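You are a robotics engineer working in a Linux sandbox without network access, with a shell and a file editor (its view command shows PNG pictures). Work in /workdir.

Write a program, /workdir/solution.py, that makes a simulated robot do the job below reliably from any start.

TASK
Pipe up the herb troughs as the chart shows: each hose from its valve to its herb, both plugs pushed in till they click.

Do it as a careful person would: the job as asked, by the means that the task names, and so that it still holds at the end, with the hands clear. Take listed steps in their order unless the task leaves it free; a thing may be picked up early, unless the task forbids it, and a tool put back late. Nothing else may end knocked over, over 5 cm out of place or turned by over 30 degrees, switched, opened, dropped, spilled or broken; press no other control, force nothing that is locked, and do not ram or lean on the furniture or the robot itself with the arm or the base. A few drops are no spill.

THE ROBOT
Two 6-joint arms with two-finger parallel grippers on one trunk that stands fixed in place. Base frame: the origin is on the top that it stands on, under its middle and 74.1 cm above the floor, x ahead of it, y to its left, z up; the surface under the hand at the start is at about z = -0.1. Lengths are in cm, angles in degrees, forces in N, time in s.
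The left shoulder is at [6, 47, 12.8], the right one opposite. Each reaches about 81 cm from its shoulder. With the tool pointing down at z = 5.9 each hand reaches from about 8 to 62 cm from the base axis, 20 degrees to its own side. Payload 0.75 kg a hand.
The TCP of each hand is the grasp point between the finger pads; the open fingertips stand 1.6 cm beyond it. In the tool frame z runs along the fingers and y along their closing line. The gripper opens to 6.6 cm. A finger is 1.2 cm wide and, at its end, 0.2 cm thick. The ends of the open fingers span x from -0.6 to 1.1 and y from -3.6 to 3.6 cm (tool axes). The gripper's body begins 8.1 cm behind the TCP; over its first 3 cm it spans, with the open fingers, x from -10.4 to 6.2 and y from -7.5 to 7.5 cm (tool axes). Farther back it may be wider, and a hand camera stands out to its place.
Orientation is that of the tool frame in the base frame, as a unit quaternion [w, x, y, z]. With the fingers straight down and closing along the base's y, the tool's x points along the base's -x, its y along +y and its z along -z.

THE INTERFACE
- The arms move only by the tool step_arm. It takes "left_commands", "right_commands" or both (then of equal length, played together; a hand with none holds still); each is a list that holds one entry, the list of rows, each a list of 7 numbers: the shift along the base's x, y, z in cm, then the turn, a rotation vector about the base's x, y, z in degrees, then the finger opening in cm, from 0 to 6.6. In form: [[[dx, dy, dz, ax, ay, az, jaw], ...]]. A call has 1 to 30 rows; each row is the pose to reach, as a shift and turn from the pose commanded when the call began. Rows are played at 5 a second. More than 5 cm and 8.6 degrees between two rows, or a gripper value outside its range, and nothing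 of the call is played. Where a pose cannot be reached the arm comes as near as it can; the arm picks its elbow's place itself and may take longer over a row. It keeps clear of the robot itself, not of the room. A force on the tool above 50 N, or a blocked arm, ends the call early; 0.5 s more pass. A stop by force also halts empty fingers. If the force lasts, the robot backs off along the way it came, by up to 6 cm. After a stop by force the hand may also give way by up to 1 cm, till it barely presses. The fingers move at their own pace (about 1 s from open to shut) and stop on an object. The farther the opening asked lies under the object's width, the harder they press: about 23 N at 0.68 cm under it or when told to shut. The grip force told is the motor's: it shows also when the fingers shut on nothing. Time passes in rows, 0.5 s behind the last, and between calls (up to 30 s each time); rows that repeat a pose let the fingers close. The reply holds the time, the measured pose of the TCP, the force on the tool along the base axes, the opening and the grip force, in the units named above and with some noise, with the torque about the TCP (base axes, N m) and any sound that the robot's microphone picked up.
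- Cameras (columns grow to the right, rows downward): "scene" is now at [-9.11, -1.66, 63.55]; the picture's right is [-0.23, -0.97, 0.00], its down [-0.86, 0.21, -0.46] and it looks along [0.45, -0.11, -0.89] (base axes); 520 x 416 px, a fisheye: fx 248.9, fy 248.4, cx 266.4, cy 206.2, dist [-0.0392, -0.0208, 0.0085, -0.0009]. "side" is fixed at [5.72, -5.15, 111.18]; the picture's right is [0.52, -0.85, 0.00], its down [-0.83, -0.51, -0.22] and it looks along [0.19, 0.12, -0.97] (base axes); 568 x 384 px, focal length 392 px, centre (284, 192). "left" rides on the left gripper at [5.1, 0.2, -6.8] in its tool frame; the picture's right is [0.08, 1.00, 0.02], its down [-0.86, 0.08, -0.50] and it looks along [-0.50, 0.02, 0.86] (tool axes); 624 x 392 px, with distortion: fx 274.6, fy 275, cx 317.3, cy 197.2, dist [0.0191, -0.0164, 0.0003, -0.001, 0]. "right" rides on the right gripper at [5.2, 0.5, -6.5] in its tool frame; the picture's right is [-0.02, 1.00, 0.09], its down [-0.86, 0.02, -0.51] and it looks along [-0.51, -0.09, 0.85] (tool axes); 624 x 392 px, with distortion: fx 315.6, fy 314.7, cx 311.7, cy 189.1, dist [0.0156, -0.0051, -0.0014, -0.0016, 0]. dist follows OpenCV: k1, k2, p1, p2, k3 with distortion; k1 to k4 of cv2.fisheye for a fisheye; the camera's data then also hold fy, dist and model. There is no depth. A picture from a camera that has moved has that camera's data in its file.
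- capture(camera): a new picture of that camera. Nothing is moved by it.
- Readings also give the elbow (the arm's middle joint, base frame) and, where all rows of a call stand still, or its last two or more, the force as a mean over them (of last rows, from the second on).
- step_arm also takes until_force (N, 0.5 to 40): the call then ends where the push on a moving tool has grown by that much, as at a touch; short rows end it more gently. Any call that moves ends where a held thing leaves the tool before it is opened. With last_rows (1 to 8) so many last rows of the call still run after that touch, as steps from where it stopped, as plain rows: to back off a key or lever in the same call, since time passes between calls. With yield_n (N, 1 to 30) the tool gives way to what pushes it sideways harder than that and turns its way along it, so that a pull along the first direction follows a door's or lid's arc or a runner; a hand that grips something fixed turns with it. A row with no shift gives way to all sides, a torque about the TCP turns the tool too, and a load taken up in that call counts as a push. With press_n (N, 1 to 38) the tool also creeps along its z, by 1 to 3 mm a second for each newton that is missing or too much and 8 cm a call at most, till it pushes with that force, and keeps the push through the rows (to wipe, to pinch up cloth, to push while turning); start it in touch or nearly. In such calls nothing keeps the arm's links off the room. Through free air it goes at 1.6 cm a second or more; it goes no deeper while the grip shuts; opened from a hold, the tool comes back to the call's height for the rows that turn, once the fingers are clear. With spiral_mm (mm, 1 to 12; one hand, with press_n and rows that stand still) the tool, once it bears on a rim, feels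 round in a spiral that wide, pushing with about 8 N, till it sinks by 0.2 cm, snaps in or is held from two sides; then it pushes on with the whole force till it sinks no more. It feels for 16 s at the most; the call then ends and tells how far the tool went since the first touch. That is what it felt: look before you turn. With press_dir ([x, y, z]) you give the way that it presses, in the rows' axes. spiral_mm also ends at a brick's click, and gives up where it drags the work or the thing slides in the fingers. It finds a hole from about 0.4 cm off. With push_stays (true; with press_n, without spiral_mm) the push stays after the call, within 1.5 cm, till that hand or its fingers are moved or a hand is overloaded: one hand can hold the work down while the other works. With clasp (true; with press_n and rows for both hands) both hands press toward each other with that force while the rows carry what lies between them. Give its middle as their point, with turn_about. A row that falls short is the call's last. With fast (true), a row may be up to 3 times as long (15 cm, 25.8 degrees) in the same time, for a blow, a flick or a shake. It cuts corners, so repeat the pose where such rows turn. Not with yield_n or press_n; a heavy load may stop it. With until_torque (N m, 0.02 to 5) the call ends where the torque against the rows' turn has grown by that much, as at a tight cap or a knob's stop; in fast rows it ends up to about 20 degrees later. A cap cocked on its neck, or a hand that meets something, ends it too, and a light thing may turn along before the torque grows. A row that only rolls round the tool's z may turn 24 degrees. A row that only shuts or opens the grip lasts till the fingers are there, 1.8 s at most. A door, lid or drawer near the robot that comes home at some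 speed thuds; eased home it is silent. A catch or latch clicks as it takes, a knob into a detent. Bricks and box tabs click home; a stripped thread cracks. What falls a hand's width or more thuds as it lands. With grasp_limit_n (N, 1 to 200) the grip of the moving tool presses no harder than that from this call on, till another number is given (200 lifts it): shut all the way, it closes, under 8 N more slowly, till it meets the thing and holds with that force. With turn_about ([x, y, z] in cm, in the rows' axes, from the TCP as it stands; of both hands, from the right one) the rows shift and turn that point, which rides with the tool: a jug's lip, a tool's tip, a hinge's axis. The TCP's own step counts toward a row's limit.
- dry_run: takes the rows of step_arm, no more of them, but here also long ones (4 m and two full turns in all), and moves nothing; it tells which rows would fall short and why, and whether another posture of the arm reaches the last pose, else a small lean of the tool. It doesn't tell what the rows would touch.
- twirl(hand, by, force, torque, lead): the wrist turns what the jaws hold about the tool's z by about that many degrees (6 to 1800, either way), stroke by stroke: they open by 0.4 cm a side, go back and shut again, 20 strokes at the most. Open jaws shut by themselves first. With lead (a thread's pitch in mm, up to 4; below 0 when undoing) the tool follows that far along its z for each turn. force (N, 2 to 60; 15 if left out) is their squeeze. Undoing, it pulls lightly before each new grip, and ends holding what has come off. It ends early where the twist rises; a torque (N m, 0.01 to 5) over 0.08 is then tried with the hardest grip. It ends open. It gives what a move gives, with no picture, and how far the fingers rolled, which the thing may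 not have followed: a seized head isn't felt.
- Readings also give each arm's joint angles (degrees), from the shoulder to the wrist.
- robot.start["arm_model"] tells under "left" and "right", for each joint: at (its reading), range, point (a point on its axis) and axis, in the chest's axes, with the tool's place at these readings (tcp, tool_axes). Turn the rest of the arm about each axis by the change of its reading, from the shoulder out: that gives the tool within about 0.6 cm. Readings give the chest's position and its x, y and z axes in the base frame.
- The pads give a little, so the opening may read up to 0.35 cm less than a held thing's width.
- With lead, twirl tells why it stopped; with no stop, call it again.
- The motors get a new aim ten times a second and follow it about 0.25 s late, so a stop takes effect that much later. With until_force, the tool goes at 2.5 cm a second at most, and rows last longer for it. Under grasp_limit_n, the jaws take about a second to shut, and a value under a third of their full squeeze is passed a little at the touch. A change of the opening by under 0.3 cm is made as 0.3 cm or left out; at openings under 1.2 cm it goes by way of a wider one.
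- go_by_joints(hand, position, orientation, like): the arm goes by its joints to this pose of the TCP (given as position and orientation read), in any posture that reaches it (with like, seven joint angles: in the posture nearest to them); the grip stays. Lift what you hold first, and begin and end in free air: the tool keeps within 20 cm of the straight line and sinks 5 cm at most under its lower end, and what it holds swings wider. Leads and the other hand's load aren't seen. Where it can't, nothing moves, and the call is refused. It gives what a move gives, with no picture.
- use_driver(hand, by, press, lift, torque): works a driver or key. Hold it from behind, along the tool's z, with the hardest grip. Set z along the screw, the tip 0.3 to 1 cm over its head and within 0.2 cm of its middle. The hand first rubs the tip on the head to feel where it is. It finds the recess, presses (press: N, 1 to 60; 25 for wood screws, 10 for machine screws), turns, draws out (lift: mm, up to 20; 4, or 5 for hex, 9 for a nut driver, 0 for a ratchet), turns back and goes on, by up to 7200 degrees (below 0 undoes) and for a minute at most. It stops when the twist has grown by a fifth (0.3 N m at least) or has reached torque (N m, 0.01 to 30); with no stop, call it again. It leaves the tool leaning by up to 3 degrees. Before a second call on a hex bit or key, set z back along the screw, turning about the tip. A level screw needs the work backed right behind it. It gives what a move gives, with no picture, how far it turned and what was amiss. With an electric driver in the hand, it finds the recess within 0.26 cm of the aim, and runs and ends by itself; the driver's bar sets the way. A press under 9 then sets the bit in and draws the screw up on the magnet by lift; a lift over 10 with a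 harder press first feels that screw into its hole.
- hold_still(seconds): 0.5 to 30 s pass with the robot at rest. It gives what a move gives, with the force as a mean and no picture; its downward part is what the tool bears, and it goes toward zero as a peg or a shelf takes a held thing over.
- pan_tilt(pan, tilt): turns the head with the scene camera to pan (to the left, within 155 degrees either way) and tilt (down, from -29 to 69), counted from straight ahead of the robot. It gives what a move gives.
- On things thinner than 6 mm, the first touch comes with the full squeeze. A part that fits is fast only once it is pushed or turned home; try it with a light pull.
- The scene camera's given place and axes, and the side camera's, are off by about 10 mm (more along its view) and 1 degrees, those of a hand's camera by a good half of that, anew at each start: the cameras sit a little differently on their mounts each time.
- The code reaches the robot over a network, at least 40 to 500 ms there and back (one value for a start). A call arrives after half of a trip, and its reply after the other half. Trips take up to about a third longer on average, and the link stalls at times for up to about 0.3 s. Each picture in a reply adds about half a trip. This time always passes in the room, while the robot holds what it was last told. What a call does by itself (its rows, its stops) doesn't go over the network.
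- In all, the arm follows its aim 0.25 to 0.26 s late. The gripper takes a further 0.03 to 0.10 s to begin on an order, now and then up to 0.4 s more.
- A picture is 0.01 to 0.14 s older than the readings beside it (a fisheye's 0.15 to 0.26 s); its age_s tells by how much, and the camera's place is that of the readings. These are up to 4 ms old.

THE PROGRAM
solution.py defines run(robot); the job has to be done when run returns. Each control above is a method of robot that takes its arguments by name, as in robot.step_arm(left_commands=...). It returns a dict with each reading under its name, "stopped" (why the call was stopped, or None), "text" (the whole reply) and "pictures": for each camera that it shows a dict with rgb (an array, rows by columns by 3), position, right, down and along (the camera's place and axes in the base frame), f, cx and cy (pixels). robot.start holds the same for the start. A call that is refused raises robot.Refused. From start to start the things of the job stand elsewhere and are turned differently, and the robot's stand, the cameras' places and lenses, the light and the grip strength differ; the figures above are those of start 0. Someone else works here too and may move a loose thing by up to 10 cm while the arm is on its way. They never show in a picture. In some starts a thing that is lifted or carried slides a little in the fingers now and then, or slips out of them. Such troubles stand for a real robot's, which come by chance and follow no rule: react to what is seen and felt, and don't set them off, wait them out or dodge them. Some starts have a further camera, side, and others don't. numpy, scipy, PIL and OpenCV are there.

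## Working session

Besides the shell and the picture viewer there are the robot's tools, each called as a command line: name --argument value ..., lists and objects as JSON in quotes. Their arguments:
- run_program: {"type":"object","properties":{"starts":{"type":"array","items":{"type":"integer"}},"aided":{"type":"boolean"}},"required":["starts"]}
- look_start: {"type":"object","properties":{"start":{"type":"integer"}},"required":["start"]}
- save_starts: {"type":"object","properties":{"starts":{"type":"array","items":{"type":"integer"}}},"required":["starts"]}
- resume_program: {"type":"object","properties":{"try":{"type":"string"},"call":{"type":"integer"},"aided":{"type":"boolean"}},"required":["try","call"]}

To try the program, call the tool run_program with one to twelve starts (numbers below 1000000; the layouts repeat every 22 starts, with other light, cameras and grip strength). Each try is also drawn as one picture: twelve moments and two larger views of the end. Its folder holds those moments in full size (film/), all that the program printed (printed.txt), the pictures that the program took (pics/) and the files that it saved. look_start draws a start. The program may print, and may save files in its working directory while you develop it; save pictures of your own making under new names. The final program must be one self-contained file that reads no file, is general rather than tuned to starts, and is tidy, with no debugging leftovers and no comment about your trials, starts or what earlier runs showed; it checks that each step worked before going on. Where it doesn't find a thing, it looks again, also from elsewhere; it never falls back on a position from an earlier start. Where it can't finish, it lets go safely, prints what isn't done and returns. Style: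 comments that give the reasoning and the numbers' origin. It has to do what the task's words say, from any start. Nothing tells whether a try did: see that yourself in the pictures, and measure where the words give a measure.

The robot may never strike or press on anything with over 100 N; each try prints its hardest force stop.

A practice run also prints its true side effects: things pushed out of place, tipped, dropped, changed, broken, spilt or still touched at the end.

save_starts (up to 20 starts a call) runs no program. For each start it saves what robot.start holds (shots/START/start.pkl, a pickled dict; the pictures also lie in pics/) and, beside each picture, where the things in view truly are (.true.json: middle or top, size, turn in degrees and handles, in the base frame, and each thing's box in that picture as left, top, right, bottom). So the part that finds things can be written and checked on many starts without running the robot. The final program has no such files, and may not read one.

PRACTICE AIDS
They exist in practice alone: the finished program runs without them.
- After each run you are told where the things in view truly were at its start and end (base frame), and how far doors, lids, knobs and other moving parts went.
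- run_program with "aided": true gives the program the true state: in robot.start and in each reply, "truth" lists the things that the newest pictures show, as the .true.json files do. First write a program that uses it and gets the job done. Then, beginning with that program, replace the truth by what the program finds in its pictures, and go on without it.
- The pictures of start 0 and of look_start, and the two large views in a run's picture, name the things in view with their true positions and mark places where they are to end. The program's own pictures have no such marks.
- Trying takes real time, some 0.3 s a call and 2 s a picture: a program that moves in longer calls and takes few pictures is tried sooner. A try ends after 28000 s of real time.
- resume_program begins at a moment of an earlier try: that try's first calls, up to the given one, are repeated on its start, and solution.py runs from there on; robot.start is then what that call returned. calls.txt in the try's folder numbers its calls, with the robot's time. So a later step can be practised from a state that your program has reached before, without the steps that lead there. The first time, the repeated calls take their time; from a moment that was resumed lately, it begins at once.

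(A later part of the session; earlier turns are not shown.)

```bash
cd /workdir && cat parts/60_job.py
```

```text
# ---------------------------------------------------------------------------
# The job
# ---------------------------------------------------------------------------
class End:
    """One of the ten connections to make."""

    def __init__(self, colour, box, y):
        self.colour, self.box, self.y = colour, box, y
        self.setbacks = self.misses = 0

    def __str__(self):
        return f"the {self.colour} plug at the {self.box.name}"

    @property
    def done(self):
        return self.y in self.box.filled

    def seat(self, depth=SEATED):
        """Where the barrel's middle is when the spigot's end is that deep in the socket."""
        return self.box.world([depth - TIP - FACE, self.y, SOCKET_Z])


class Job:
    JAW = 2.4       # 5 mm beside the barrel; wider jaws scoop up neighbouring hoses
    TWIST = 15      # degrees either way while a plug is worked in
    STANDOFF = -4.0

    def __init__(self, robot):
        self.robot, self.belief = robot, Belief()
        self.arms = [Arm(robot, name, self.belief) for name in ("left", "right")]
        self.head = self.belief.add(0, CAMERA_ERROR)
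        self.troughs = [Box(self.belief, "long trough", 11.79, (7.59, 0.0, -7.59)),
                        Box(self.belief, "short trough", 8.51, (4.28, -4.28))]
        self.block = Box(self.belief, "valve block", 9.59, (7.62, 3.81, 0.0, -3.81, -7.62))
        self.boxes = [*self.troughs, self.block]
        self.chart, self.plug = Chart(self.belief), Plug(self.belief)
        self.planner = Planner(self.boxes, self.chart, self.plug)
        self.ends, self.scene = [], None

    # -- Looking round ------------------------------------------------------
    @staticmethod
    def rest_pose(arm, tilt=10):
        """High and to the side, out of the scene camera's and the other arm's way."""
        return np.array([32.0, 38.0 * arm.side, 28.0]), attitude(0, tilt)

    def park(self, arm):
        for _ in range(4):
            try:
                p, rot = arm.pose()
                if norm(p - self.rest_pose(arm)[0]) < 4:
                    return
                if p[2] < self.belief.table + 4:
                    arm.move(*backed((p, rot), 0.6))
                return self.planner.go(arm, self.rest_pose(arm))
            except Setback:     # it is close to something: back off, and try from there
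                arm.command([(arm.aim[0] - 3 * arm.aim[1][:, 2] + [-1, 0, 1], arm.aim[1])])
        raise Setback(f"the {arm.name} arm cannot get clear")

    def find_fingers(self, arm):
        """Learns how the hand's camera sits, from the fingertips against the table."""
        for jaw in (JAW_OPEN, self.JAW):
            arm.set_jaw(jaw)
            for tilt in (-15, -25, -5):
                arm.move(*self.rest_pose(arm, tilt))
                if learn(arm.look(), Fingers(arm), met=0.8):
                    break

    def table_top(self, view):
        """The pixels in which something may stand on the table."""
        origin, axes = self.chart.frame()
        along = np.linspace(-57, 57, 9)
        outline = np.vstack([cuboid([3 - origin[0]], along, [-Chart.RAISED]), cuboid([12], along, [-6])])
        board = self.chart.world(cuboid([0], np.linspace(-22, 22, 5), [0, 31]))
        return view.fill(origin + outline @ turn([0, 0, yaw_of(axes[:, 0])]).T) & ~view.fill(board, 1)

    def open_ground(self, view):
        """The pixels in which a loose plug may lie."""
        allowed = ~view.hidden if view.arm else self.table_top(view)
        parts = [box.world(part) for box in self.boxes for part in box.bulk]
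        parts += [self.chart.world(cuboid([0, 12], [15 * side, 19.5 * side], [-13.5, 0])) for side in (1, -1)]
        parts += [end.seat() + 1.15 * Plug.BARREL @ end.box.frame()[1].T for end in self.ends if end.done]
        for corners in parts:
            if ((corners - view.p) @ view.rot[:, 2]).min() > 1:
                allowed = allowed & ~view.fill(corners, 2)
        return allowed

    def look_over(self):
        """Takes a scene picture, and finds anew any box that is not where it was."""
        view = self.scene = View(self.robot.capture(camera="scene")["pictures"]["scene"], self.belief, self.head)
        if Fit(view, self.chart).met < 0.6 and not self.chart.locate(view):
            raise Setback("the chart is not to be seen")
        allowed = self.table_top(view)
        for box in self.boxes:
            if Fit(view, box).met < 0.8 and not box.locate(view, allowed):
                raise Setback(f"the {box.name} is not to be seen")
            allowed &= ~view.fill(box.world(np.vstack(box.bulk)), 1)

    def look_at(self, arm, point, yaw, tilt, distance):
        """A picture with the point in its upper half, where no finger is; taken
        as nearly from the given direction as the arm can manage."""
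        sight = arm.camera[0] + distance * unit(np.array([-0.33, 0.0, 1.0]))
        options = []
        for change in cuboid([0, -15, 15, -35, 35, -60, 60], [0, -10, 10, -20, 22], [0]):
            rot = attitude(yaw + change[0], tilt + change[1])
            goal = point - rot @ sight, rot
            options.append((self.planner.rate(arm, [goal]) + norm(change / [30, 15, 1]), goal))
        for cost, goal in sorted(options, key=lambda option: option[0])[:6]:
            via = self.planner.route(arm, goal) if cost < np.inf else None
            if via is not None:
                arm.move(*goal, via=via)
                return arm.look()
        return None

    def survey(self, arm, box):
        """Measures a box from several sides, which also calibrates the arm, and reads its labels."""
        found = 0
        for y, yaw, tilt, distance in [(0, 0, 35, 26), (3, 15, 42, 20), (-3, -15, 30, 20),
                                       (0, 0, 45, 30), (6, 0, 35, 22), (-6, 0, 35, 22)]:
            view = self.look_at(arm, box.world([-FACE, y, LABEL_Z]), box.yaw + yaw, tilt, distance)
            if view and learn(view, box, met=0.7, seen=45):
                box.read_labels(view)
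                found += 1
            if found >= 3 and len(box.labels) == len(box.sockets):
                return
        if not found or len(box.labels) < len(box.sockets):
            raise Setback(f"the labels on the {box.name} cannot be read")

    def prepare(self):
        """Finds the chart and the boxes, and works out which plug goes where."""
        for arm in self.arms:
            arm.move(*self.rest_pose(arm))
            arm.anchor()
            self.find_fingers(arm)
            arm.move(*self.rest_pose(arm))
        self.robot.pan_tilt(pan=0, tilt=52)     # shows the chart and the whole table
        self.robot.hold_still(seconds=0.5)      # the fisheye's pictures lag
        self.look_over()
        colours, digits, words = self.chart.read(self.scene)
        for arm in self.arms:
            for box in self.boxes:
                if box is self.block or box.frame()[0][1] * arm.side > 0:
                    self.survey(arm, box)
            self.park(arm)
        # The chart's numbers and words are matched with those on the boxes as pictures.
        for prints, boxes in ((digits, [self.block]), (words, self.troughs)):
            sockets = [(box, y) for box in boxes for y in box.sockets]
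            likeness = [[printed @ box.labels[y] for box, y in sockets] for printed in prints]
            matches = linear_sum_assignment(likeness, maximize=True)[1]
            self.ends += [End(colour, *sockets[k]) for colour, k in zip(colours, matches)]

    # -- Choosing what to do next -------------------------------------------
    def clutter(self, place, yaw):
        """How much lies where the fingers come down beside a plug, from 0 to 1."""
        spots = place + cuboid(np.linspace(-1.5, 1.5, 5), [-1.8, -1.3, 1.3, 1.8], [0]) @ turn([0, 0, yaw]).T
        return np.clip(0.8 - self.scene.sample(self.scene.rgb.min(axis=2), spots), 0, 0.4).mean() / 0.4

    def candidates(self):
        """(end, place, yaw) for the loose plugs in sight, the most promising first."""
        options, allowed = [], self.open_ground(self.scene)
        for colour in COLOURS:
            ends = sorted((e for e in self.ends if e.colour == colour and not e.done), key=lambda e: e.seat()[1])
            plugs = find_plugs(self.scene, colour, allowed, len(ends))
            # The right plug goes to the right socket, so that the hose gets no loop.
            plugs.sort(key=lambda plug: plug[0][1])
            if len(plugs) == 1:
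                ends.sort(key=lambda e: norm(e.seat() - plugs[0][0]))
            for end, (place, yaw) in zip(ends, plugs):
                # Short carries disturb least, and plugs near the boxes would be
                # covered by later hoses. A hose that is begun gets finished.
                cost = norm(end.seat() - place) + 40 * self.clutter(place, yaw) + 15 * len(ends) + 12 * end.setbacks
                options.append((cost, end, place, yaw))
        return [option[1:] for option in sorted(options, key=lambda option: option[0])]

    def best_roll(self, arm, end, tilt):
        """(strain, roll): rolling the hand about the plug brings the wrist nearer
        to the shoulder, or away from a neighbour."""
        def strain(roll):
            at = [(self.STANDOFF, CARRY, roll), (SEATED, 0, roll - self.TWIST), (SEATED, 0, roll + self.TWIST)]
            poses = [grip_pose(end.seat(depth) + lift * UP, end.box.yaw, tilt, r) for depth, lift, r in at]
            leaving = backed(grip_pose(end.seat(), end.box.yaw, tilt, roll), 0.6)
            return self.planner.rate(arm, [*poses, leaving]) + (roll / 25) ** 2

        return min((strain(roll), roll) for roll in (0, -10, 10, -20, 20, -30, 30))

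    def grip_strain(self, arm, place, yaw, tilt):
        p, rot = grip_pose(place, yaw, tilt)
        return self.planner.rate(arm, [(p - back * heading(yaw) + lift * UP, rot) for back, lift in ((4, 8), (2, 3), (0, 0))])

    def plan(self, end, place, yaw):
        """(arm, tilt) of a grip that serves both for picking the plug up and for pushing it in."""
        options = []
        # At 35 degrees the camera sights well along the plug, and the fingers still clear the table.
        for arm, tilt in itertools.product(self.arms, (35, 28, 42, 21, 14, 49)):
            strain = self.grip_strain(arm, place, yaw, tilt) + ((tilt - 35) / 14) ** 2
            if strain < np.inf:
                far = norm(end.seat() - arm.chain.points[1]) / 30
                options.append((strain + self.best_roll(arm, end, tilt)[0] + far, arm, tilt))
        best = min(options, key=lambda option: option[0], default=[np.inf])
        return best[1:] if best[0] < 10 else None

    def any_grip(self, place, yaw):
        """(arm, tilt) of a grip that at least serves to lay the plug down elsewhere."""
        grips = itertools.product(self.arms, (20, 10, 0, 30, -15, 45, -30))
        options = [(self.grip_strain(arm, place, yaw, tilt) + abs(tilt - 15) / 20, arm, tilt) for arm, tilt in grips]
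        best = min(options, key=lambda option: option[0])
        return best[1:] if best[0] < np.inf else None

    # -- Handling a plug ----------------------------------------------------
    def grip_is_sound(self):
        """The pads reach under the plug's axis, and stop short of its front."""
        (place, axes), (p, rot) = self.plug.frame(), self.plug.arm.pose()
        toe, heel = (p + np.array([[-0.4, 0, FINGER_END], [0.6, 0, FINGER_END]]) @ rot.T - place) @ axes
        return (toe[2] + heel[2]) / 2 < -0.03 and toe[0] < 1.4 and heel[0] > -1.1

    def check_grip(self, arm, view, slip=1.0):
        """Measures how the plug sits in the fingers; it may have slid."""
        if arm.opening < 1.0:
            raise Setback("the plug is not in the fingers")
        self.belief.loosen(self.plug.pose, slip * np.array([0.08, 0.02, 0.08, 1.5, 3]))
        if not learn(view, self.plug, met=0.75):
            self.belief.loosen(self.plug.pose, [0.3, 0.05, 0.3, 2, 12])
            if not learn(view, self.plug, met=0.6):
                raise Setback("the plug is not to be seen in the fingers")
        self.plug.hide(view)

    def inspect(self, arm, colour, place):
        """Measures the plug that was sighted at place from above, and returns that picture."""
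        view = self.look_at(arm, place, 0, 0, 21)
        if view is None:
            raise Setback("the plug cannot be looked at")
        near = view.fill(place + cuboid([-4, 4], [-4, 4], [0])) & self.open_ground(view)
        for at, yaw in sorted(find_plugs(view, colour, near), key=lambda plug: norm(plug[0] - place)):
            guesses = []
            for more in (0, 180, 45, -45, 90, -90, 135, -135):      # a hose across it can mislead
                self.plug.expect(colour, at, yaw + more)
                fit = Fit(view, self.plug)
                guesses.append((fit.met, fit.values(self.plug.pose)[3]))
                if fit.met > 0.85:
                    break
            self.plug.expect(colour, at, max(guesses)[1])
            if learn(view, self.plug, met=0.5):
                return view
        raise Setback("the plug is not where it was seen")

    def way_in(self, view):
        """How far behind the plug the fingers can come down without catching another
        hose, and how far it must then be drawn back to get it out from under one."""
        place, axes = self.plug.frame()
        along, across = np.arange(-7, 4, 0.25), np.arange(-1.9, 2, 0.1)
        spots = place + cuboid(along, across, [0]) @ turn([0, 0, yaw_of(axes[:, 0])]).T
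        black = (view.rgb.max(axis=2) < 0.42) & ~view.masks[self.plug.colour] & self.open_ground(view)
        for part in (Plug.SPIGOT, Plug.SLEEVE):
            black &= ~view.fill(self.plug.world(part), 2)
        black = view.sample(black, spots).reshape(len(along), -1)
        own_hose = 0.65 * (along < -2)
        foreign = np.maximum(0.1 * black.sum(axis=1) - own_hose - 0.1, 0)
        blocked = foreign + 0.1 * black[:, abs(across) > 0.95].sum(axis=1)
        run_up = min(np.arange(0, 5.1, 0.5), key=lambda back: blocked[abs(along + back) < 1].mean() + 0.04 * back)
        crossings = along[(foreign > 0.15) & (along > -run_up) & (along < 3.3)]
        return run_up, 3.5 - crossings.min() if len(crossings) else 0.0

    def follow_plug(self, arm):
        """Looks again at the lying plug; the fingers may have stirred it through a hose."""
        view = arm.look()
        self.belief.loosen(self.plug.pose, [0.03, 0.03, 0.01, 1, 0.5])
        if not learn(view, self.plug, met=0.7):
            self.belief.loosen(self.plug.pose, [0.6, 0.5, 0.05, 8, 3])
            if not learn(view, self.plug, met=0.45):
                raise Setback("the plug has moved")

    def pick(self, arm, tilt, run_up, draw_back):
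        """Takes the plug that was inspected, and lifts it."""
        def grip(back=0.0, lift=0.0):
            at, axes = self.plug.frame()
            yaw = yaw_of(axes[:, 0])
            at[2] = max(at[2], self.belief.table + BODY_R - 0.35)   # the table is known to about 3 mm
            return grip_pose(at - back * heading(yaw) + lift * UP, yaw, tilt, pitch=np.clip(pitch_of(axes[:, 0]), -15, 8))

        arm.jaw = self.JAW
        self.planner.go(arm, grip(run_up + 4, 8))
        for back, lift in ((1.5, 4), (0.6, 1.8)):
            self.follow_plug(arm)
            arm.move(*grip(run_up + back, lift), pace=0.5)
        self.follow_plug(arm)
        arm.settle(*grip(run_up + 0.5, 1.5), tries=3)
        if run_up:
            arm.move(*grip(0.3, 0.2), via=[grip(run_up, 0.3)], pace=0.25, push=np.zeros(3))
            self.follow_plug(arm)
        for _ in range(3):
            arm.move(*grip(), pace=0.25, push=np.zeros(3))
            self.follow_plug(arm)
            if (abs(arm.pose()[0] - grip()[0]) < [0.25, 0.25, 0.1]).all():
                break
        backward = -heading(yaw_of(self.plug.frame()[1][:, 0]))
        arm.set_jaw(0)
        self.plug.take(arm)
        if not 1.0 < arm.opening < 1.6:
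            raise Setback("the fingers did not shut on the plug alone")
        p, rot = arm.pose()
        p = p + draw_back * backward
        arm.move(p + 2.5 * UP, rot, via=[(p + 0.4 * UP, rot)], pace=0.5)
        self.check_grip(arm, arm.look())
        if not self.grip_is_sound():
            raise Setback("the plug sits badly in the fingers")
        arm.move(p + (SOCKET_Z + CARRY - BODY_R) * UP, rot)

    def plug_pose(self, place, yaw, roll=0.0):
        """The hand's pose that brings the held plug there, level."""
        (at, axes), (p, rot) = self.plug.frame(), self.plug.arm.pose()
        change = turn([0, 0, yaw]) @ turn([roll, 0, 0]) @ square_up(axes).T
        return place + change @ (p - at), change @ rot

    def sight_socket(self, arm, end, slip=0.4, shove=0.02):
        """Measures plug and box in one picture. Returns whether the box was made
        out, and the spigot's end from the socket's mouth (in, left, up)."""
        view = arm.look()
        self.check_grip(arm, view, slip)
        self.belief.loosen(end.box.pose, shove * np.array([1, 1, 5]))
        seen = learn(view, end.box, met=0.55, seen=8)
        return seen, (self.plug.world([TIP, 0, 0]) - end.seat(TIP)) @ turn([0, 0, end.box.yaw])

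    def line_up(self, arm, end, roll):
        """Brings the spigot to the socket's mouth. The plug hides the socket for the
        last 1.5 cm; there the rest of the box's face guides it."""
        # After a miss, aim a little off: the height is the least certain.
        aside = turn([0, 0, end.box.yaw]) @ [(0, 0, 0), (0, 0, 0.17), (0, 0, -0.17), (0, 0.17, 0), (0, -0.17, 0)][end.misses % 5]
        for depth in (-3.5, -2.3, -1.3, -0.7):
            arm.move(*self.plug_pose(end.seat(depth) + aside, end.box.yaw, roll), pace=0.4)
            if not (self.sight_socket(arm, end)[0] or depth > -2 or self.sight_socket(arm, end, shove=0.5)[0]):
                raise Setback("the socket is not where it was")
        if not self.grip_is_sound():
            raise Setback("the plug has slid in the fingers")
        arm.settle(*self.plug_pose(end.seat(-0.5) + aside, end.box.yaw, roll), within=0.08, tries=3)

    def twist(self, arm, pose, angles, push):
        """Goes to the pose by way of rolls about the plug's axis, pushing along it."""
        (at, axes), p = self.plug.frame(), arm.pose()[0]
        axis = heading(yaw_of(axes[:, 0]))
        rolls = [turn(angle * axis) for angle in angles]
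        arm.move(*pose, via=[(pose[0] + at - p + roll @ (p - at), roll @ pose[1]) for roll in rolls], push=push * axis)

    def enter(self, arm, end):
        """Feeds the spigot into the hole; a slight wobble helps it over the rim."""
        (p, rot), axis = arm.pose(), heading(end.box.yaw)
        start = (self.plug.frame()[0] - end.seat(0)) @ axis
        for depth in (-0.15, 0.0, 0.15, 0.3):
            self.twist(arm, (p + (depth - start) * axis, rot), (5, -5), max(6 * depth, 0))

    def press_home(self, arm, end):
        """Twists the plug to and fro under a light push until it clicks; tells whether it did.

        A straight push takes about 15 N, and the boxes slide away at 5 to 14 N.
        Twisted, the plug creeps in at 2 to 6 N, provided that it is not askew. It
        tips in the pads, so its slant shows how far the hand is off the socket's axis.
        """
        (p, rot), yaw, at = arm.pose(), end.box.yaw, self.plug.frame()[0]
        angles = []
        for way in (1, -1):
            roll = turn(25 * way * heading(yaw))
            free = self.planner.rate(arm, [(at + roll @ (p - at) + 0.7 * heading(yaw), roll @ rot)]) < 4
            angles.append(way * (25 if free else self.TWIST))
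        push, deepest, seat, first_seat = 2.5, -1.0, end.seat(), end.seat()
        for step in range(24):
            if any("snap" in sound or "click" in sound for sound in arm.heard):
                return True
            tip = self.sight_socket(arm, end, slip=1.0, shove=0.1)[1]
            axis, way = heading(end.box.yaw), unit(self.plug.frame()[1][:, 0])
            outside = tip[0] < 0.2 and (step > 4 or norm(end.seat() - first_seat) > 0.6)
            if outside or norm(tip[1:]) > 0.5 or norm(end.seat() - first_seat) > 2.0:
                break
            if (end.seat() - seat) @ axis > 0.2:
                push = max(push - 1, 1.5)
            elif tip[0] < deepest + 0.05:
                push = min(push + 1, 14)
            deepest, seat = max(deepest, tip[0]), end.seat()
            rot, yaw = turn([0, 0, end.box.yaw - yaw]) @ rot, end.box.yaw
            p = p + ((arm.pose()[0] - p) @ axis + 0.05) * axis + 0.9 * (way - (way @ axis) * axis)
            self.twist(arm, (p, rot), angles, push)
        return False

    def draw_out(self, arm, end):
        """Twists the plug out again, since a plain pull would drag the box along.
        Tells whether it came; if not, it has latched."""
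        for _ in range(10):
            (p, rot), axis = arm.pose(), heading(end.box.yaw)
            depth = self.sight_socket(arm, end, slip=1.0, shove=0.1)[1][0]
            if depth < 0.1:
                arm.move(p - 3 * axis, rot, pace=0.3, push=np.zeros(3))
                return True
            self.twist(arm, (p - 0.1 * axis, rot), (self.TWIST, -self.TWIST), -3)
        return False

    def work_in(self, arm, end, roll):
        self.line_up(arm, end, roll)
        arm.heard.clear()
        self.enter(arm, end)
        return self.press_home(arm, end) or not self.draw_out(arm, end)

    def let_go(self, arm):
        arm.move(*arm.pose(), push=np.zeros(3))     # ease off first, or the hand would jump
        arm.set_jaw(self.JAW + 0.2)
        self.plug.arm = None
        arm.move(*backed(arm.pose(), 0.6), pace=0.4, push=np.zeros(3))

    def connect(self, arm, end):
        """Carries the held plug to its socket and pushes it home."""
        strain, roll = self.best_roll(arm, end, -self.belief.x[self.plug.pose[4]])
        if strain == np.inf:
            raise Setback("the socket cannot be reached with this grip")
        self.planner.go(arm, self.plug_pose(end.seat(self.STANDOFF) + CARRY * UP, end.box.yaw, roll))
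        self.sight_socket(arm, end, slip=1.5, shove=0.1)
        if not self.grip_is_sound() or abs(pitch_of(self.plug.frame()[1][:, 0])) > 12:
            raise Setback("the plug has slid in the fingers")
        for _ in range(3):
            if self.work_in(arm, end, roll):
                end.box.filled.add(end.y)
                return self.let_go(arm)
            end.misses += 1
        raise Setback("the plug did not click")

    def lay_down(self, arm, end):
        """Puts the held plug on a free spot from which it can be taken well for its socket."""
        here = self.plug.frame()[0]
        if arm.opening > 0.8 and here[2] > self.belief.table + 3.8:
            spots = here * [1, 1, 0] + cuboid(range(-21, 22, 3), range(-21, 22, 3), [self.belief.table + BODY_R + 0.2])
            yaw = end.box.yaw / 2
            cost = 0.5 * norm(spots - end.seat(-12)) + 0.3 * norm(spots - here) + 40 * ramp(self.planner.gaps(spots), 8, 2)
            cost += [40 * (self.clutter(spot, yaw) + self.clutter(spot, yaw + 90)) for spot in spots]
            for spot in spots[np.argsort(cost)[:60]]:
                p, rot = self.plug_pose(spot, yaw)
                above = p + (SOCKET_Z + CARRY - BODY_R) * UP, rot
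                via = self.planner.route(arm, above) if self.planner.rate(arm, [above, (p, rot)]) < 3 else None
                if via is not None:
                    arm.move(*above, via=via)
                    break
        if arm.opening > 0.8:
            p, rot = arm.pose()
            arm.move(np.r_[p[:2], self.belief.table + 2.0], rot, pace=0.5, push=np.zeros(3))
        self.let_go(arm)

    def empty_hand(self, end):
        arm = self.plug.arm
        if arm:
            try:
                self.lay_down(arm, end)
            except Setback:
                arm.set_jaw(self.JAW)
                self.plug.arm = None

    def next_plug(self):
        """(end, place, arm) for the most promising plug that can go straight in,
        else for any plug; None if none is in sight."""
        options = self.candidates()
        for end, place, yaw in options:
            grip = self.plan(end, place, yaw)
            if grip:
                return end, place, grip[0]
        for end, place, _ in options:
            return end, place, self.arms[int(place[1] < 0)]
        return None

    def handle(self, end, place, arm):
        run_up, draw_back = self.way_in(self.inspect(arm, end.colour, place))
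        place, axes = self.plug.frame()
        direct = self.plan(end, place, yaw_of(axes[:, 0]))
        grip = direct or self.any_grip(place, yaw_of(axes[:, 0]))
        if grip is None:
            raise Setback("the plug cannot be taken as it lies")
        if grip[0] is not arm:
            self.park(arm)
        self.pick(*grip, run_up, draw_back)
        if not direct:
            raise Setback("it has to be laid down another way first")
        self.connect(grip[0], end)

    def work(self):
        for _ in range(25):
            self.look_over()
            step = self.next_plug()
            if step is None:
                return
            try:
                self.handle(*step)
            except Setback as setback:
                print(f"{step[0]}: {setback}")
                step[0].setbacks += 1
                self.empty_hand(step[0])
            for arm in self.arms:
                self.park(arm)
```

```bash
cd /workdir && cat parts/40_things.py
```

```text
# ---------------------------------------------------------------------------
# The things
# ---------------------------------------------------------------------------
def cuboid(xs, ys, zs):
    return np.array(list(itertools.product(xs, ys, zs)), float)


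def circle(x, radius, y=0.0, z=0.0):
    """Points round a circle that faces along x."""
    angles = np.linspace(0, 2 * np.pi, 32, endpoint=False)
    return np.c_[np.full(32, x), y + radius * np.cos(angles), z + radius * np.sin(angles)]


def rounded(corners, radius):
    """Points on a cuboid whose edges are rounded off."""
    octant = unit(cuboid(*[[0, 0.45, 1]] * 3)[1:])
    return (corners[:, None] + radius * (octant - 1) * np.sign(corners - corners.mean(axis=0))[:, None]).reshape(-1, 3)


class Fingers(Thing):
    """An arm's own fingertips, which show how its camera sits on the hand."""

    colour, index, in_front = "black", [], True

    def __init__(self, arm):
        self.frame, self.gap = arm.pose, arm.opening / 2 + 0.02

    def wedge(self, side, length):
        """A finger's last cm: its end, 1 by 0.15 cm, and how it grows from there."""
        end = np.array([[-0.4, 0, 0], [0.6, 0, 0], [0.6, 0.15, 0], [-0.4, 0.15, 0]]) + [0, self.gap, FINGER_END]
        growth = np.array([[-0.295, 0.075, -1], [0.21, 0.075, -1], [0.21, 0.434, -1], [-0.295, 0.434, -1]])
        return np.vstack([end, end + length * growth]) * [1, side, 1]

    def edges(self, view):
        edges = np.vstack([self.outline(view, TINT, self.wedge(side, 4.3), 90) for side in (1, -1)])
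        return edges[edges[:, 2] > FINGER_END - 4]

    def features(self, view):
        return np.array([-view.grey, -view.grey])

    def hide(self, view):
        # Farther back the fingers bulge out of the wedge; there their blackness tells.
        for side in (1, -1):
            corners = self.wedge(side, 7.0)
            bulge = np.vstack([corners, corners[4:] + [0.3, 1.5 * side, 0]])
            view.hidden |= view.fill(self.world(corners), 3) | view.fill(self.world(bulge), 5) & widen(view.grey < 0.1, 2)


class Box(Thing):
    """The valve block or a trough. Its frame stands on the table under its
    middle, with x pointing the way that plugs go in."""

    in_front = False

    def __init__(self, belief, name, half_length, sockets):
        self.belief, self.name, self.half_length, self.sockets = belief, name, half_length, sockets
        self.is_trough = name != "valve block"
        self.colour = "clay" if self.is_trough else "green"
        self.pose = belief.add(0, np.ones(3))
        self.index = np.r_[self.pose, belief.room]
        self.filled, self.labels = set(), {}        # by the socket's y
        self.marks = np.zeros((0, 6))               # points on the digits' edges, and the way into the paint
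        if self.is_trough:
            self.body = cuboid(4.57 * SIGNS, half_length * SIGNS, [0.3, 9.19])
            plants = [cuboid([-3, 3], y + 3 * SIGNS, [9, 14]) for y in sockets]
            self.bulk = [cuboid(4.7 * SIGNS, (half_length + 0.2) * SIGNS, [0, 9.3]), *plants]
        else:       # the green part, which fills the front half of a grey foot
            self.body = rounded(cuboid([-FACE, 0.05], half_length * SIGNS, [2.09, 8.17]), 0.23)
            handles = cuboid([-4.0, -0.4], 8.5 * SIGNS, [8, 10])
            self.bulk = [self.body, cuboid(4.8 * SIGNS, (half_length + 0.7) * SIGNS, [0, 2.2]), handles]

    def frame(self):
        x, y, yaw = self.belief.x[self.pose]
        return np.array([x, y, self.belief.table]), self.belief.size * turn([0, 0, yaw])

    @property
    def yaw(self):
        return self.belief.x[self.pose[2]]

    def edges(self, view):
        edges = [self.outline(view, TINT, self.body, 70)]
        if view.arm is None:    # the scene camera shows no finer detail
            return edges[0]
        for y in self.sockets:
            if y not in self.filled:
                edges.append(self.outline(view, DARK, circle(-FACE, HOLE_R, y, SOCKET_Z), 12))
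            if y not in self.filled and self.is_trough:
                edges.append(self.outline(view, TINT, circle(-FACE, DISC_R, y, SOCKET_Z), 20, -1))
            if self.is_trough:
                label = cuboid([-FACE], y + LABEL_HALF[0] * SIGNS, LABEL_Z + LABEL_HALF[1] * SIGNS)
                edges.append(self.outline(view, TINT, label, 24, -1))
        if len(self.marks):
            points, inward = self.marks[:, :3], self.marks[:, 3:]
            normals = unit(view.project(self.world(points + 0.01 * inward)) - view.project(self.world(points)))
            edges.append(np.c_[points, normals, np.full(len(points), DARK)])
        return np.vstack(edges)

    def locate(self, view, allowed):
        """Looks for the box afresh among the allowed pixels of a scene picture."""
        patches = blobs(widen(view.masks[self.colour] & allowed, 2), 300)[:2]
        before, sigma, guesses = self.belief.x[self.pose].copy(), [2.5, 2.5, 14], []
        for pixels, yaw in itertools.product(patches, range(-60, 61, 30)):
            place = view.on_level(pixels, self.belief.table + 5).mean(axis=0)
            self.belief.reset(self.pose, [*(place - self.body[:, 0].mean() * heading(yaw))[:2], yaw], sigma)
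            fit = Fit(view, self)
            guesses.append((fit.met, *fit.values(self.pose)))
        self.belief.reset(self.pose, max(guesses)[1:] if guesses else before, sigma)
        return learn(view, self)

    def read_labels(self, view):
        for y in set(self.sockets) - set(self.labels):
            half, ink = ((2.65, 0.65), -1) if self.is_trough else ((0.8, 0.75), 1)
            label = lettering(view, self, -FACE, y - half[0] * SIGNS, LABEL_Z, half[1], ink)
            if label is not None:
                self.labels[y] = label
                if not self.is_trough:
                    self.trace_digit(view, y)

    def trace_digit(self, view, y):
        """Notes a digit's outline: between the fingers it is often all that shows of the block."""
        steps = np.linspace(-0.72, 0.72, 60)
        field = cuboid([-FACE], y + steps, LABEL_Z + steps).reshape(60, 60, 3)
        patch = blur(view.sample(view.grey, self.world(field)), 1.0)
        paint = np.uint8(patch > np.percentile(patch, [20, 97]).mean())
        j, i = np.vstack(cv2.findContours(paint, cv2.RETR_LIST, cv2.CHAIN_APPROX_NONE)[0])[::10, 0].T
        inward = unit(np.dstack([0 * patch, *np.gradient(patch)]))
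        self.marks = np.vstack([self.marks, np.c_[field[i, j], inward[i, j]]])


class Plug(Thing):
    """The plug that is being worked on, lying in the room or held by an arm.
    Its frame is at the barrel's middle, with x towards the spigot."""

    BARREL = np.vstack([circle(way * (BODY_HALF - bevel), BODY_R - 0.08 + bevel) for way in SIGNS for bevel in (0, 0.08)])
    SPIGOT = np.vstack([circle(BODY_HALF, SPIGOT_R), circle(TIP - 0.1, SPIGOT_R)])
    SLEEVE = np.vstack([circle(-BODY_HALF, SLEEVE_R), circle(-TIP, SLEEVE_END_R)])
    HOSE = np.vstack([circle(-TIP, SLEEVE_END_R), circle(-TIP - 2, 2 * HOSE_R)])

    def __init__(self, belief):
        self.belief, self.colour, self.arm = belief, None, None
        self.pose = belief.add(0, np.ones(5))       # place, yaw and pitch
        self.index = np.r_[self.pose, belief.room]

    def expect(self, colour, place, yaw, sigma=(0.6, 0.6, 0.4, 10, 5)):
        """Starts from a rough sighting. The plug may rest on a hose or another plug."""
        self.colour, self.arm = colour, None
        self.belief.reset(self.pose, [*(place - self.belief.table * UP), yaw, 0], sigma)

    def take(self, arm):
        """From now on the plug rides with the hand, whose pads have centred and squared it."""
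        (place, axes), (p, rot) = self.frame(), arm.pose()
        x, _, z = (place - p) @ rot
        way = axes[:, 0] @ rot @ TOOL_DOWN
        self.arm = arm
        self.belief.reset(self.pose, [x, 0, z, 180 * (way[0] < 0), pitch_of(way)], [0.2, 0.07, 0.2, 1.0, 4])

    def hide(self, view):
        for part in (self.BARREL, self.SPIGOT, self.SLEEVE, self.HOSE):
            view.hidden |= view.fill(self.world(part), 2)

    @property
    def in_front(self):
        return self.arm is not None

    def frame(self):
        *place, yaw, pitch = self.belief.x[self.pose]
        axes = self.belief.size * turn([0, 0, yaw]) @ turn([0, -pitch, 0])
        if self.arm is None:
            return place + self.belief.table * UP, axes
        p, rot = self.arm.pose()
        return p + rot @ place, rot @ TOOL_DOWN @ axes

    def edges(self, view):
        return np.vstack([self.outline(view, TINT, self.BARREL, 50, behind=[self.SLEEVE, self.HOSE]),
                          self.outline(view, TINT, self.SLEEVE, 30, -1, behind=[self.HOSE]),
                          self.outline(view, DARK, self.SPIGOT, 10, behind=[self.BARREL])])


class Chart(Thing):
    """The chart. Its frame is at the middle of its lower edge, with x into the board."""

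    colour, in_front = "blue", False
    HALF, HEIGHT, RAISED, LEAN = 21.45, 30.5, 12.6, 12.0
    HEADER = cuboid([0], HALF * SIGNS, [25.7, HEIGHT])
    ROWS = 4.2 + 4.07 * np.arange(4, -1, -1)
    SWATCHES, DIGITS, WORDS = (9.9, -5.6), (18.3, 14.2), (-8.45, -20.6)     # places along y

    def __init__(self, belief):
        self.belief = belief
        self.pose = belief.add(0, np.ones(4))
        self.index = np.r_[self.pose, belief.room]

    def frame(self):
        x, y, z, yaw = self.belief.x[self.pose]
        return np.array([x, y, self.belief.table + z]), turn([0, 0, yaw]) @ turn([0, self.LEAN, 0])

    def edges(self, view):
        swatches = [cuboid([0], y + 2.3 * SIGNS, z + 1.1 * SIGNS) for y in self.SWATCHES for z in self.ROWS]
        return np.vstack([self.outline(view, 0, self.HEADER, 80), *(self.outline(view, 1, s, 8) for s in swatches)])

    def features(self, view):
        return np.array([-view.grey, np.ptp(view.rgb, axis=2)])     # the header is dark, the swatches coloured

    def locate(self, view):
        """The header is the largest dark patch in front of the back wall."""
        height = self.belief.table + self.RAISED + 27.5
        for pixels in blobs((view.grey < 0.5) & view.fill(cuboid([45, 90], [-35, 35], [height])), 80)[:3]:
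            x, y, _ = view.on_level([pixels.mean(axis=0)], height)[0]
            self.belief.reset(self.pose, [x - 5.8, y, self.RAISED, 0], [3, 3, 0.3, 5])
            if learn(view, self):
                return True
        return False

    def read(self, view):
        """Each row's colour, and the pictures of its valve number and its herb."""
        shares = [[view.sample(view.masks[colour], self.world(cuboid([0], self.SWATCHES, z + 0.4 * SIGNS))).mean()
                   for colour in COLOURS] for z in self.ROWS]
        colours = [COLOURS[k] for k in linear_sum_assignment(shares, maximize=True)[1]]
        digits = [lettering(view, self, 0, self.DIGITS, z + 0.35, 2.0) for z in self.ROWS]
        words = [lettering(view, self, 0, self.WORDS, z + 0.3, 2.0) for z in self.ROWS]
        return colours, digits, words


def lettering(view, thing, x, ys, z, half_height, ink=-1):
    """The print in a field of a thing's face, cut to its own extent and brought to
    a common size; None if any of the field is hidden. ink is 1 for light print."""
    down, across = np.linspace(z + half_height, z - half_height, 40), np.linspace(*ys, 120)
    field = thing.world(cuboid([x], across, down).reshape(120, 40, 3).swapaxes(0, 1))
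    if view.sample(~view.hidden, field).min() < 0.99:
        return None
    patch = ink * view.sample(view.grey, field)
    patch -= np.percentile(patch, 20)
    inked = patch > 0.5 * np.percentile(patch, 97)
    rows, columns = np.flatnonzero(inked.mean(axis=1) > 0.08), np.flatnonzero(inked.mean(axis=0) > 0.06)
    if len(rows) < 5 or len(columns) < 5:
        return None
    patch = patch[rows[0]:rows[-1] + 1, columns[0]:columns[-1] + 1]
    patch = blur(cv2.resize(patch, (48, 16), interpolation=cv2.INTER_AREA), 1.0).ravel()
    return unit(patch - patch.mean())


def find_plugs(view, colour, allowed, most=2):
    """Loose plugs of a colour among the allowed pixels, the clearest first, as
    (place, yaw). A plug is a barrel of colour with a black hose behind it."""
    mask, tint = view.masks[colour] & allowed, view.rgb @ np.float32(TINTS[colour])
    if colour == "white":   # it differs from the table round it by its brightness alone, most of all in blue
        window = (21, 21) if view.fisheye else (121, 121)
        around = cv2.blur(mask * tint, window) / (cv2.blur(np.float32(mask), window) + 1e-3)
        tint = 2.5 * (tint / (around + 1e-3) - 1.1)
    paint = mask * np.clip(tint / 0.5, 0, 1)
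    pixels = np.argwhere(cv2.blur(paint, (3, 3)) > 0.6)[:, ::-1]
    if len(pixels) == 0:
        return []
    places = view.on_level(pixels[::1 + len(pixels) // 800], view.belief.table + BODY_R + 0.1)
    yaws = np.arange(-180, 180, 10)
    turns = np.array([turn([0, 0, yaw]).T for yaw in yaws])

    def mean(image, points):
        return view.sample(image, places[:, None, None] + points @ turns).mean(axis=-1)

    rim = np.vstack([cuboid([-0.8, 0, 0.8], 1.25 * SIGNS, [0]), cuboid(2.1 * SIGNS, 0.5 * SIGNS, [0])])
    dark = allowed * np.clip((0.85 - view.rgb.max(axis=2)) / 0.4, 0, 1)
    score = (mean(paint, cuboid([-1, -0.5, 0, 0.5, 1], [-0.35, 0, 0.35], [0])) - 0.7 * mean(paint, rim)
             + 0.6 * mean(dark, cuboid(np.linspace(-3.8, -1.9, 5), [0], [-0.15]))
             - 0.25 * mean(dark, cuboid([3.0, 3.5, 4.0], [0], [-0.3])))
    found = []
    while len(found) < most and score.max() > 0.7:      # a clear plug scores about 1.4
        k, way = np.unravel_index(score.argmax(), score.shape)
        found.append((places[k], yaws[way]))
        offsets = (places - places[k]) @ turns[way].T
        score[(abs(offsets[:, 0]) < 2.2) & (abs(offsets[:, 1]) < 1.1)] = 0
    return found
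```

```bash
cd /workdir && cat parts/30_view.py
```

```text
# ---------------------------------------------------------------------------
# Pictures, and learning from the outlines in them
# ---------------------------------------------------------------------------
class Belief:
    """One Kalman filter for all that is uncertain: the errors of the joints and
    cameras, the table's height, the parts' size and where the things are."""

    def __init__(self):
        self.x, self.cov = np.zeros(0), np.zeros((0, 0))
        self.room = self.add([-0.3, 1.0], [0.7, 0.025])

    @property
    def table(self):
        return self.x[self.room[0]]

    @property
    def size(self):
        return self.x[self.room[1]]

    def add(self, values, sigma):
        index = len(self.x) + np.arange(len(sigma))
        self.x, self.cov = np.pad(self.x, (0, len(index))), np.pad(self.cov, (0, len(index)))
        self.reset(index, values, sigma)
        return index

    def reset(self, index, values, sigma):
        self.x[index] = values
        self.cov[index] = self.cov[:, index] = 0
        self.loosen(index, sigma)

    def loosen(self, index, sigma):
        self.cov[index, index] += np.square(sigma)

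    def fade(self, index, keep, sigma):
        self.x[index] *= keep
        self.cov[index] *= keep
        self.cov[:, index] *= keep
        self.loosen(index, sigma * np.sqrt(1 - keep ** 2))


def camera_pose(picture):
    axes = np.array([picture["right"], picture["down"], picture["along"]], float).T
    return np.array(picture["position"], float), square_up(axes)


class View:
    """A picture with its camera, which rides on an arm if one is given."""

    def __init__(self, picture, belief, mount, arm=None):
        self.belief, self.mount, self.arm = belief, mount, arm
        self.index = np.r_[mount, arm.offsets, arm.wander] if arm else mount
        self.given = arm.camera if arm else camera_pose(picture)
        self.f = np.array([picture["f"], picture.get("fy", picture["f"])], float)
        self.centre = np.array([picture["cx"], picture["cy"]], float)
        self.dist = np.array(picture.get("dist", np.zeros(5)), float)
        self.fisheye = picture.get("model") == "fisheye"
        self.place()
        raw = np.asarray(picture["rgb"], np.float32)
        self.table_colour = self.find_table_colour(raw)
        self.rgb = raw / self.table_colour      # this takes out exposure and colour cast
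        self.grey = self.rgb.mean(axis=2)
        self.masks = colour_masks(blur(self.rgb, 0.5 if self.fisheye else 1.0))
        self.hidden = np.zeros(self.grey.shape, bool)       # where the robot hides the room

    def find_table_colour(self, raw):
        """The table is what most of the pale pixels show that look steeply down."""
        uv = np.mgrid[4:raw.shape[1]:8, 4:raw.shape[0]:8].reshape(2, -1).T
        rgb, rays = raw[uv[:, 1], uv[:, 0]], self.rays(uv)
        table = (rays[:, 2] < -0.6) & ((rays[:, 0] > 0.2) | bool(self.arm))
        known = self.arm and self.arm.table_colour
        if known is None:
            table &= (rgb.min(axis=1) > 0.4 * rgb.max(axis=1)) & (rgb.max(axis=1) > 50) & (rgb[:, 0] > 0.75 * rgb[:, 1])
            return np.median(rgb[table] if table.any() else rgb, axis=0)
        # Close up little of it shows, and that in the hand's shadow, about half as bright.
        share = rgb / known
        table &= share.min(axis=1) > np.maximum(0.72 * share.max(axis=1), 0.3)
        return np.median(rgb[table], axis=0) if table.sum() > 100 else 0.45 * known

    def place(self):
        """Puts the camera where the belief has it; rot's columns are right, down and along."""
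        (p, rot), error = self.given, self.belief.x[self.mount]
        hand, axes = self.arm.pose() if self.arm else (np.zeros(3), np.eye(3))
        self.p, self.rot = hand + axes @ (p + rot @ error[:3]), axes @ rot @ turn(error[3:])

    def project(self, points):
        c = (np.asarray(points, float) - self.p) @ self.rot
        xy = c[..., :2] / np.maximum(c[..., 2:], 0.1)
        r2, k = (xy ** 2).sum(axis=-1, keepdims=True), self.dist
        if self.fisheye:
            r = np.sqrt(r2) + 1e-9
            t = np.arctan(r)
            xy = xy * t * (1 + k[0] * t ** 2 + k[1] * t ** 4 + k[2] * t ** 6 + k[3] * t ** 8) / r
        else:
            r2 = np.minimum(r2, 3.0)    # beyond the picture the polynomial would fold back
            shear = np.clip(xy, -2, 2) @ k[[3, 2]]
            xy = xy * (1 + k[0] * r2 + k[1] * r2 ** 2 + k[4] * r2 ** 3 + 2 * shear[..., None]) + r2 * k[[3, 2]]
        return xy * self.f + self.centre

    def rays(self, pixels):
        matrix = np.array([[self.f[0], 0, self.centre[0]], [0, self.f[1], self.centre[1]], [0, 0, 1]])
        undistort = cv2.fisheye.undistortPoints if self.fisheye else cv2.undistortPoints
        xy = undistort(np.array(pixels, float).reshape(-1, 1, 2), matrix, self.dist).reshape(-1, 2)
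        return unit(np.c_[xy, np.ones(len(xy))] @ self.rot.T)

    def on_level(self, pixels, z):
        rays = self.rays(pixels)
        return self.p + rays * ((z - self.p[2]) / np.minimum(rays[:, 2:], -1e-3))

    def sample(self, image, points):
        return pixels_at(image, self.project(points))

    def fill(self, points, grow=0):
        """Mask of the points' convex hull in the picture."""
        mask = np.zeros(self.grey.shape, np.uint8)
        corners = np.clip(self.project(points), -20000, 20000).round().astype(np.int32)
        cv2.fillConvexPoly(mask, cv2.convexHull(corners), 1)
        return widen(mask, grow)


def pixels_at(image, uv):
    """The image at subpixel places, zero outside it."""
    image, uv = np.asarray(image, np.float32), np.asarray(uv, np.float32)
    rows = uv.reshape(uv.shape[0] if uv.ndim > 2 else 1, -1, 2)
    return cv2.remap(image, rows, None, cv2.INTER_LINEAR).reshape(uv.shape[:-1] + image.shape[2:])


def widen(mask, by):
    disc = cv2.getStructuringElement(cv2.MORPH_ELLIPSE, (2 * by + 1, 2 * by + 1))
    return cv2.dilate(mask.astype(np.uint8), disc) > 0


def blur(image, sigma):
    return cv2.GaussianBlur(np.asarray(image, np.float32), (0, 0), sigma)


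def blobs(mask, least):
    """The pixels (column, row) of each patch of a mask, the largest first."""
    count, labels = cv2.connectedComponents(mask.astype(np.uint8))
    areas = np.bincount(labels.ravel())
    return [np.argwhere(labels == k)[:, ::-1] for k in np.argsort(-areas) if k and areas[k] >= least]


def colour_masks(rgb):
    """Sorts pixels by colour, the table being (1, 1, 1). The limits lie in the
    gaps between the parts' clusters of hue and saturation."""
    hue, saturation, value = np.moveaxis(cv2.cvtColor(rgb, cv2.COLOR_RGB2HSV), -1, 0)
    hue = (hue + 60) % 360 - 60
    strong = (saturation > 0.42) & (value > 0.16)
    warm = strong & (hue > -22) & (hue < 33)
    red = rgb[..., 1] < 0.36 * rgb[..., 0]
    return {"red": warm & (red | (hue < 6)),
            "orange": warm & ~red & (hue >= 6),
            "yellow": strong & (hue >= 33) & (hue < 65),
            "blue": strong & (hue > 205) & (hue < 240) & (saturation > 0.5),
            "white": (saturation < 0.42) & (rgb[..., 2] > 0.45) & (rgb[..., 2] > 0.9 * value),
            "clay": warm,
            "black": value < 0.25,
            "green": (hue > 112) & (hue < 185) & (saturation > 0.18) & (value > 0.08) & (value < 1.0)}


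# Weights of red, green and blue that bring a colour out and are blind to the
# table and its shadows. Being linear, they leave a blurred edge in its place.
TINTS = {"red": (1, -0.5, -0.5), "orange": (1, 0, -1), "yellow": (0.3, 0.7, -1), "blue": (-1, 0, 1),
         "white": (0, 0, 1), "clay": (1, -0.5, -0.5), "green": (-0.8, 1, -0.2)}
TINT, DARK = 0, 1       # the two feature images in which a thing's edges are sought


class Thing:
    """Something whose pose is learnt from its outlines in a picture. A subclass
    gives colour, index (its entries in the belief), frame() and edges()."""

    def world(self, points):
        origin, axes = self.frame()
        return origin + np.asarray(points, float) @ axes.T

    def outline(self, view, feature, corners, count, sign=1, behind=()):
        """Edge points round a convex part, as rows of place (3), outward normal in
        the picture (2) and feature. The feature falls outward if sign is 1.
        Points that other convex parts cover (behind) are left out."""
        corners = np.asarray(corners, float)
        uv = view.project(self.world(corners)).astype(np.float32)
        ring = cv2.convexHull(uv, returnPoints=False).ravel()
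        starts, sides = corners[ring], corners[np.roll(ring, -1)] - corners[ring]
        rays = unit(self.world(starts) - view.p)
        swept = np.r_[0, np.cumsum(norm(np.roll(rays, -1, axis=0) - rays))]
        at = np.interp((np.arange(count) + 0.5) / count * swept[-1], swept, np.arange(len(swept)))
        k = at.astype(int)
        points = starts[k] + sides[k] * (at - k)[:, None]
        uv = view.project(self.world(points))
        normals = unit(view.project(self.world(points + 0.01 * unit(sides[k]))) - uv)[:, ::-1] * [sign, -sign]
        shown = np.ones(count, bool)
        for part in behind:
            shown &= pixels_at(view.fill(self.world(part), 1), uv) < 0.5
        return np.c_[points, normals, np.full(count, feature)][shown]

    def features(self, view):
        """The tint and darkness images, scaled so that a proper edge is a step of 1."""
        own = view.masks[self.colour] & (~view.hidden | self.in_front)
        expected = own & view.fill(self.world(self.edges(view)[:, :3]))
        own = expected if expected.sum() > 60 else own
        if own.sum() < 20:
            return None
        tint = view.rgb @ np.float32(TINTS[self.colour])
        return np.array([tint / max(np.median(tint[own]), 0.02), -view.grey / np.median(view.grey[own])])


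class Fit:
    """Moves a thing and the camera, within what the belief allows, until the
    thing's outlines lie on the picture's edges. The unknowns z are counted in
    the belief's standard deviations."""

    def __init__(self, view, thing, seed=0):
        self.view, self.thing, self.belief = view, thing, view.belief
        self.index = np.r_[view.index, thing.index].astype(int)
        self.prior = self.belief.x[self.index].copy()
        self.root = np.linalg.cholesky(self.belief.cov[np.ix_(self.index, self.index)])
        self.z = np.zeros(len(self.index))
        self.features = thing.features(view)
        self.clear = ~view.hidden | thing.in_front
        self.met = self.seen = 0.0
        if self.features is not None:
            self.search(np.random.default_rng(seed))
            self.refine()
            self.suppose(0 * self.z)

    def suppose(self, z):
        self.belief.x[self.index] = self.prior + self.root @ z
        self.view.place()

    def linearise(self):
        """The edge points, their pixels, and how these move with z."""
        def pixels(z):
            self.suppose(z)
            return self.view.project(self.thing.world(edges[:, :3]))

        self.suppose(self.z)
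        edges = self.thing.edges(self.view)
        moved = np.stack([pixels(self.z + 1e-3 * e) for e in np.eye(len(self.z))], axis=-1)
        uv = pixels(self.z)
        return edges, uv, (moved - uv[..., None]) / 1e-3

    def search(self, rng):
        """Random search that narrows round by round (cross-entropy method). It
        scores poses on edge maps that are smeared as wide as the poses scatter."""
        near = self.clear & widen(self.view.masks[self.thing.colour], 7)
        slopes = [np.dstack(np.gradient(blur(image, 1.0))[::-1] * near) for image in self.features]
        slopes = [np.clip(np.dstack([-slope, slope]) - 0.04, 0, 0.25) for slope in slopes]
        ways, scatter = None, 2.0 * np.eye(6)
        for step in range(16):
            edges, uv, jac = self.linearise()
            inside = (abs(uv / self.view.centre - 1) < 1.1).all(axis=1)
            if inside.sum() < 8:
                return
            edges, uv, jac = edges[inside], uv[inside], jac[inside]
            if ways is None:    # a rigid thing's picture can change in six ways only
                ways = np.linalg.svd(jac.reshape(-1, len(self.z)), full_matrices=False)[2][:6]
            trials = rng.multivariate_normal(np.zeros(6), scatter, 1500)
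            shifts = np.moveaxis(jac @ ways.T @ trials.T, -1, 0)
            spread = np.median(norm(shifts[:100]))
            if spread < 1.5:
                return
            width = 1 + 2 * int(np.clip(0.35 * spread, 1, 25))
            facing = np.maximum(np.c_[edges[:, 3:5], -edges[:, 3:5]], 0)
            score = -0.1 * norm(self.z + trials @ ways) ** 2
            # Print has dark edges too, so the colour leads the first rounds.
            for feature in np.unique(edges[:, 5]).astype(int)[:1 + (step >= 3)]:
                own = edges[:, 5] == feature
                smeared = width * cv2.blur(cv2.blur(slopes[feature], (width, width)), (width, width))
                hits = np.einsum("tnk,nk->tn", pixels_at(smeared, (uv + shifts)[:, own]), facing[own])
                score += np.minimum(hits, 0.7).sum(axis=1)
            best = trials[np.argsort(-score)[:50]]
            self.z += best[:20].mean(axis=0) @ ways
            scatter = 1.3 * np.cov(best.T)

    def refine(self):
        """Gauss-Newton steps towards the steepest fall across each edge point."""
        for reach in (5, 3, 2):
            edges, uv, jac = self.linearise()
            normals = edges[:, 3:5]
            offsets = np.arange(-reach - 2, reach + 2.01, 0.5)
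            track = uv[:, None] + offsets[:, None] * normals[:, None]
            visible = pixels_at(self.clear, track).min(axis=1) > 0.99
            track[..., 1] += edges[:, 5:] * len(self.clear)     # the feature images lie below one another
            # Three tracks side by side even out the grain.
            aside = (normals[:, ::-1] * [1, -1])[:, None]
            profile = np.mean([pixels_at(np.vstack(self.features), track + k * aside) for k in (-1, 0, 1)], axis=0)
            fall = -2 * ndimage.gaussian_filter1d(profile, 1.4, axis=1, order=1)
            k = 3 + (fall * np.exp(-0.5 * (offsets / reach) ** 2))[:, 3:-3].argmax(axis=1)
            low, peak, high = (fall[np.arange(len(k)), k + d] for d in (-1, 0, 1))
            gap = offsets[k] + 0.5 * np.clip(0.5 * (high - low) / np.maximum(2 * peak - low - high, 1e-6), -1, 1)
            # A sharp unit step falls by about 0.35 a pixel; grain by under 0.03.
            trust = np.clip((peak - 0.03) / 0.09, 0, 1) * visible
            # An edge is good to half a pixel, and the models to half a millimetre.
            slack = np.hypot(0.5, 0.04 * self.view.f[0] / norm(self.thing.world(edges[:, :3]) - self.view.p))
            jac = np.einsum("ni,nij->nj", normals, jac)
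            for _ in range(4):
                # Neighbouring points share their errors, so each counts a quarter.
                weight = 0.25 * trust / slack ** 2 / (1 + (2 * gap / (reach * slack)) ** 2)
                self.information = jac.T @ (jac * weight[:, None]) + np.eye(len(self.z))
                step = np.linalg.solve(self.information, jac.T @ (weight * gap) - self.z)
                self.z += step
                gap = gap - jac @ step
        self.seen = visible.sum()
        self.met = ((abs(gap) < 1.5 * slack) & (trust > 0.3)).sum() / max(self.seen, 1)
        self.dev = (edges, uv, gap, trust, visible, slack)

    def values(self, index):
        """What the fit makes of some of the belief's entries."""
        x = self.belief.x.copy()
        x[self.index] = self.prior + self.root @ self.z
        return x[index]

    def accept(self, met=0.5, seen=15):
        """Lets the belief learn from the fit, if that share of that many points was met."""
        if self.met < met or self.seen < seen:
            return False
        gain = np.linalg.solve(self.root, self.belief.cov[self.index]).T
        self.belief.x += gain @ self.z
        self.belief.cov -= gain @ (np.eye(len(self.z)) - np.linalg.inv(self.information)) @ gain.T
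        self.belief.cov = (self.belief.cov + self.belief.cov.T) / 2
        self.view.place()
        return True


def learn(view, thing, met=0.6, seen=15):
    """Fits the thing, searching anew while the fit is poor; tells whether it was found."""
    fits = [Fit(view, thing)]
    while len(fits) < 4 and fits[-1].met < 0.8:
        fits.append(Fit(view, thing, len(fits)))
    return max(fits, key=lambda fit: fit.met * fit.seen - 0.3 * fit.z @ fit.z).accept(met, seen)
```

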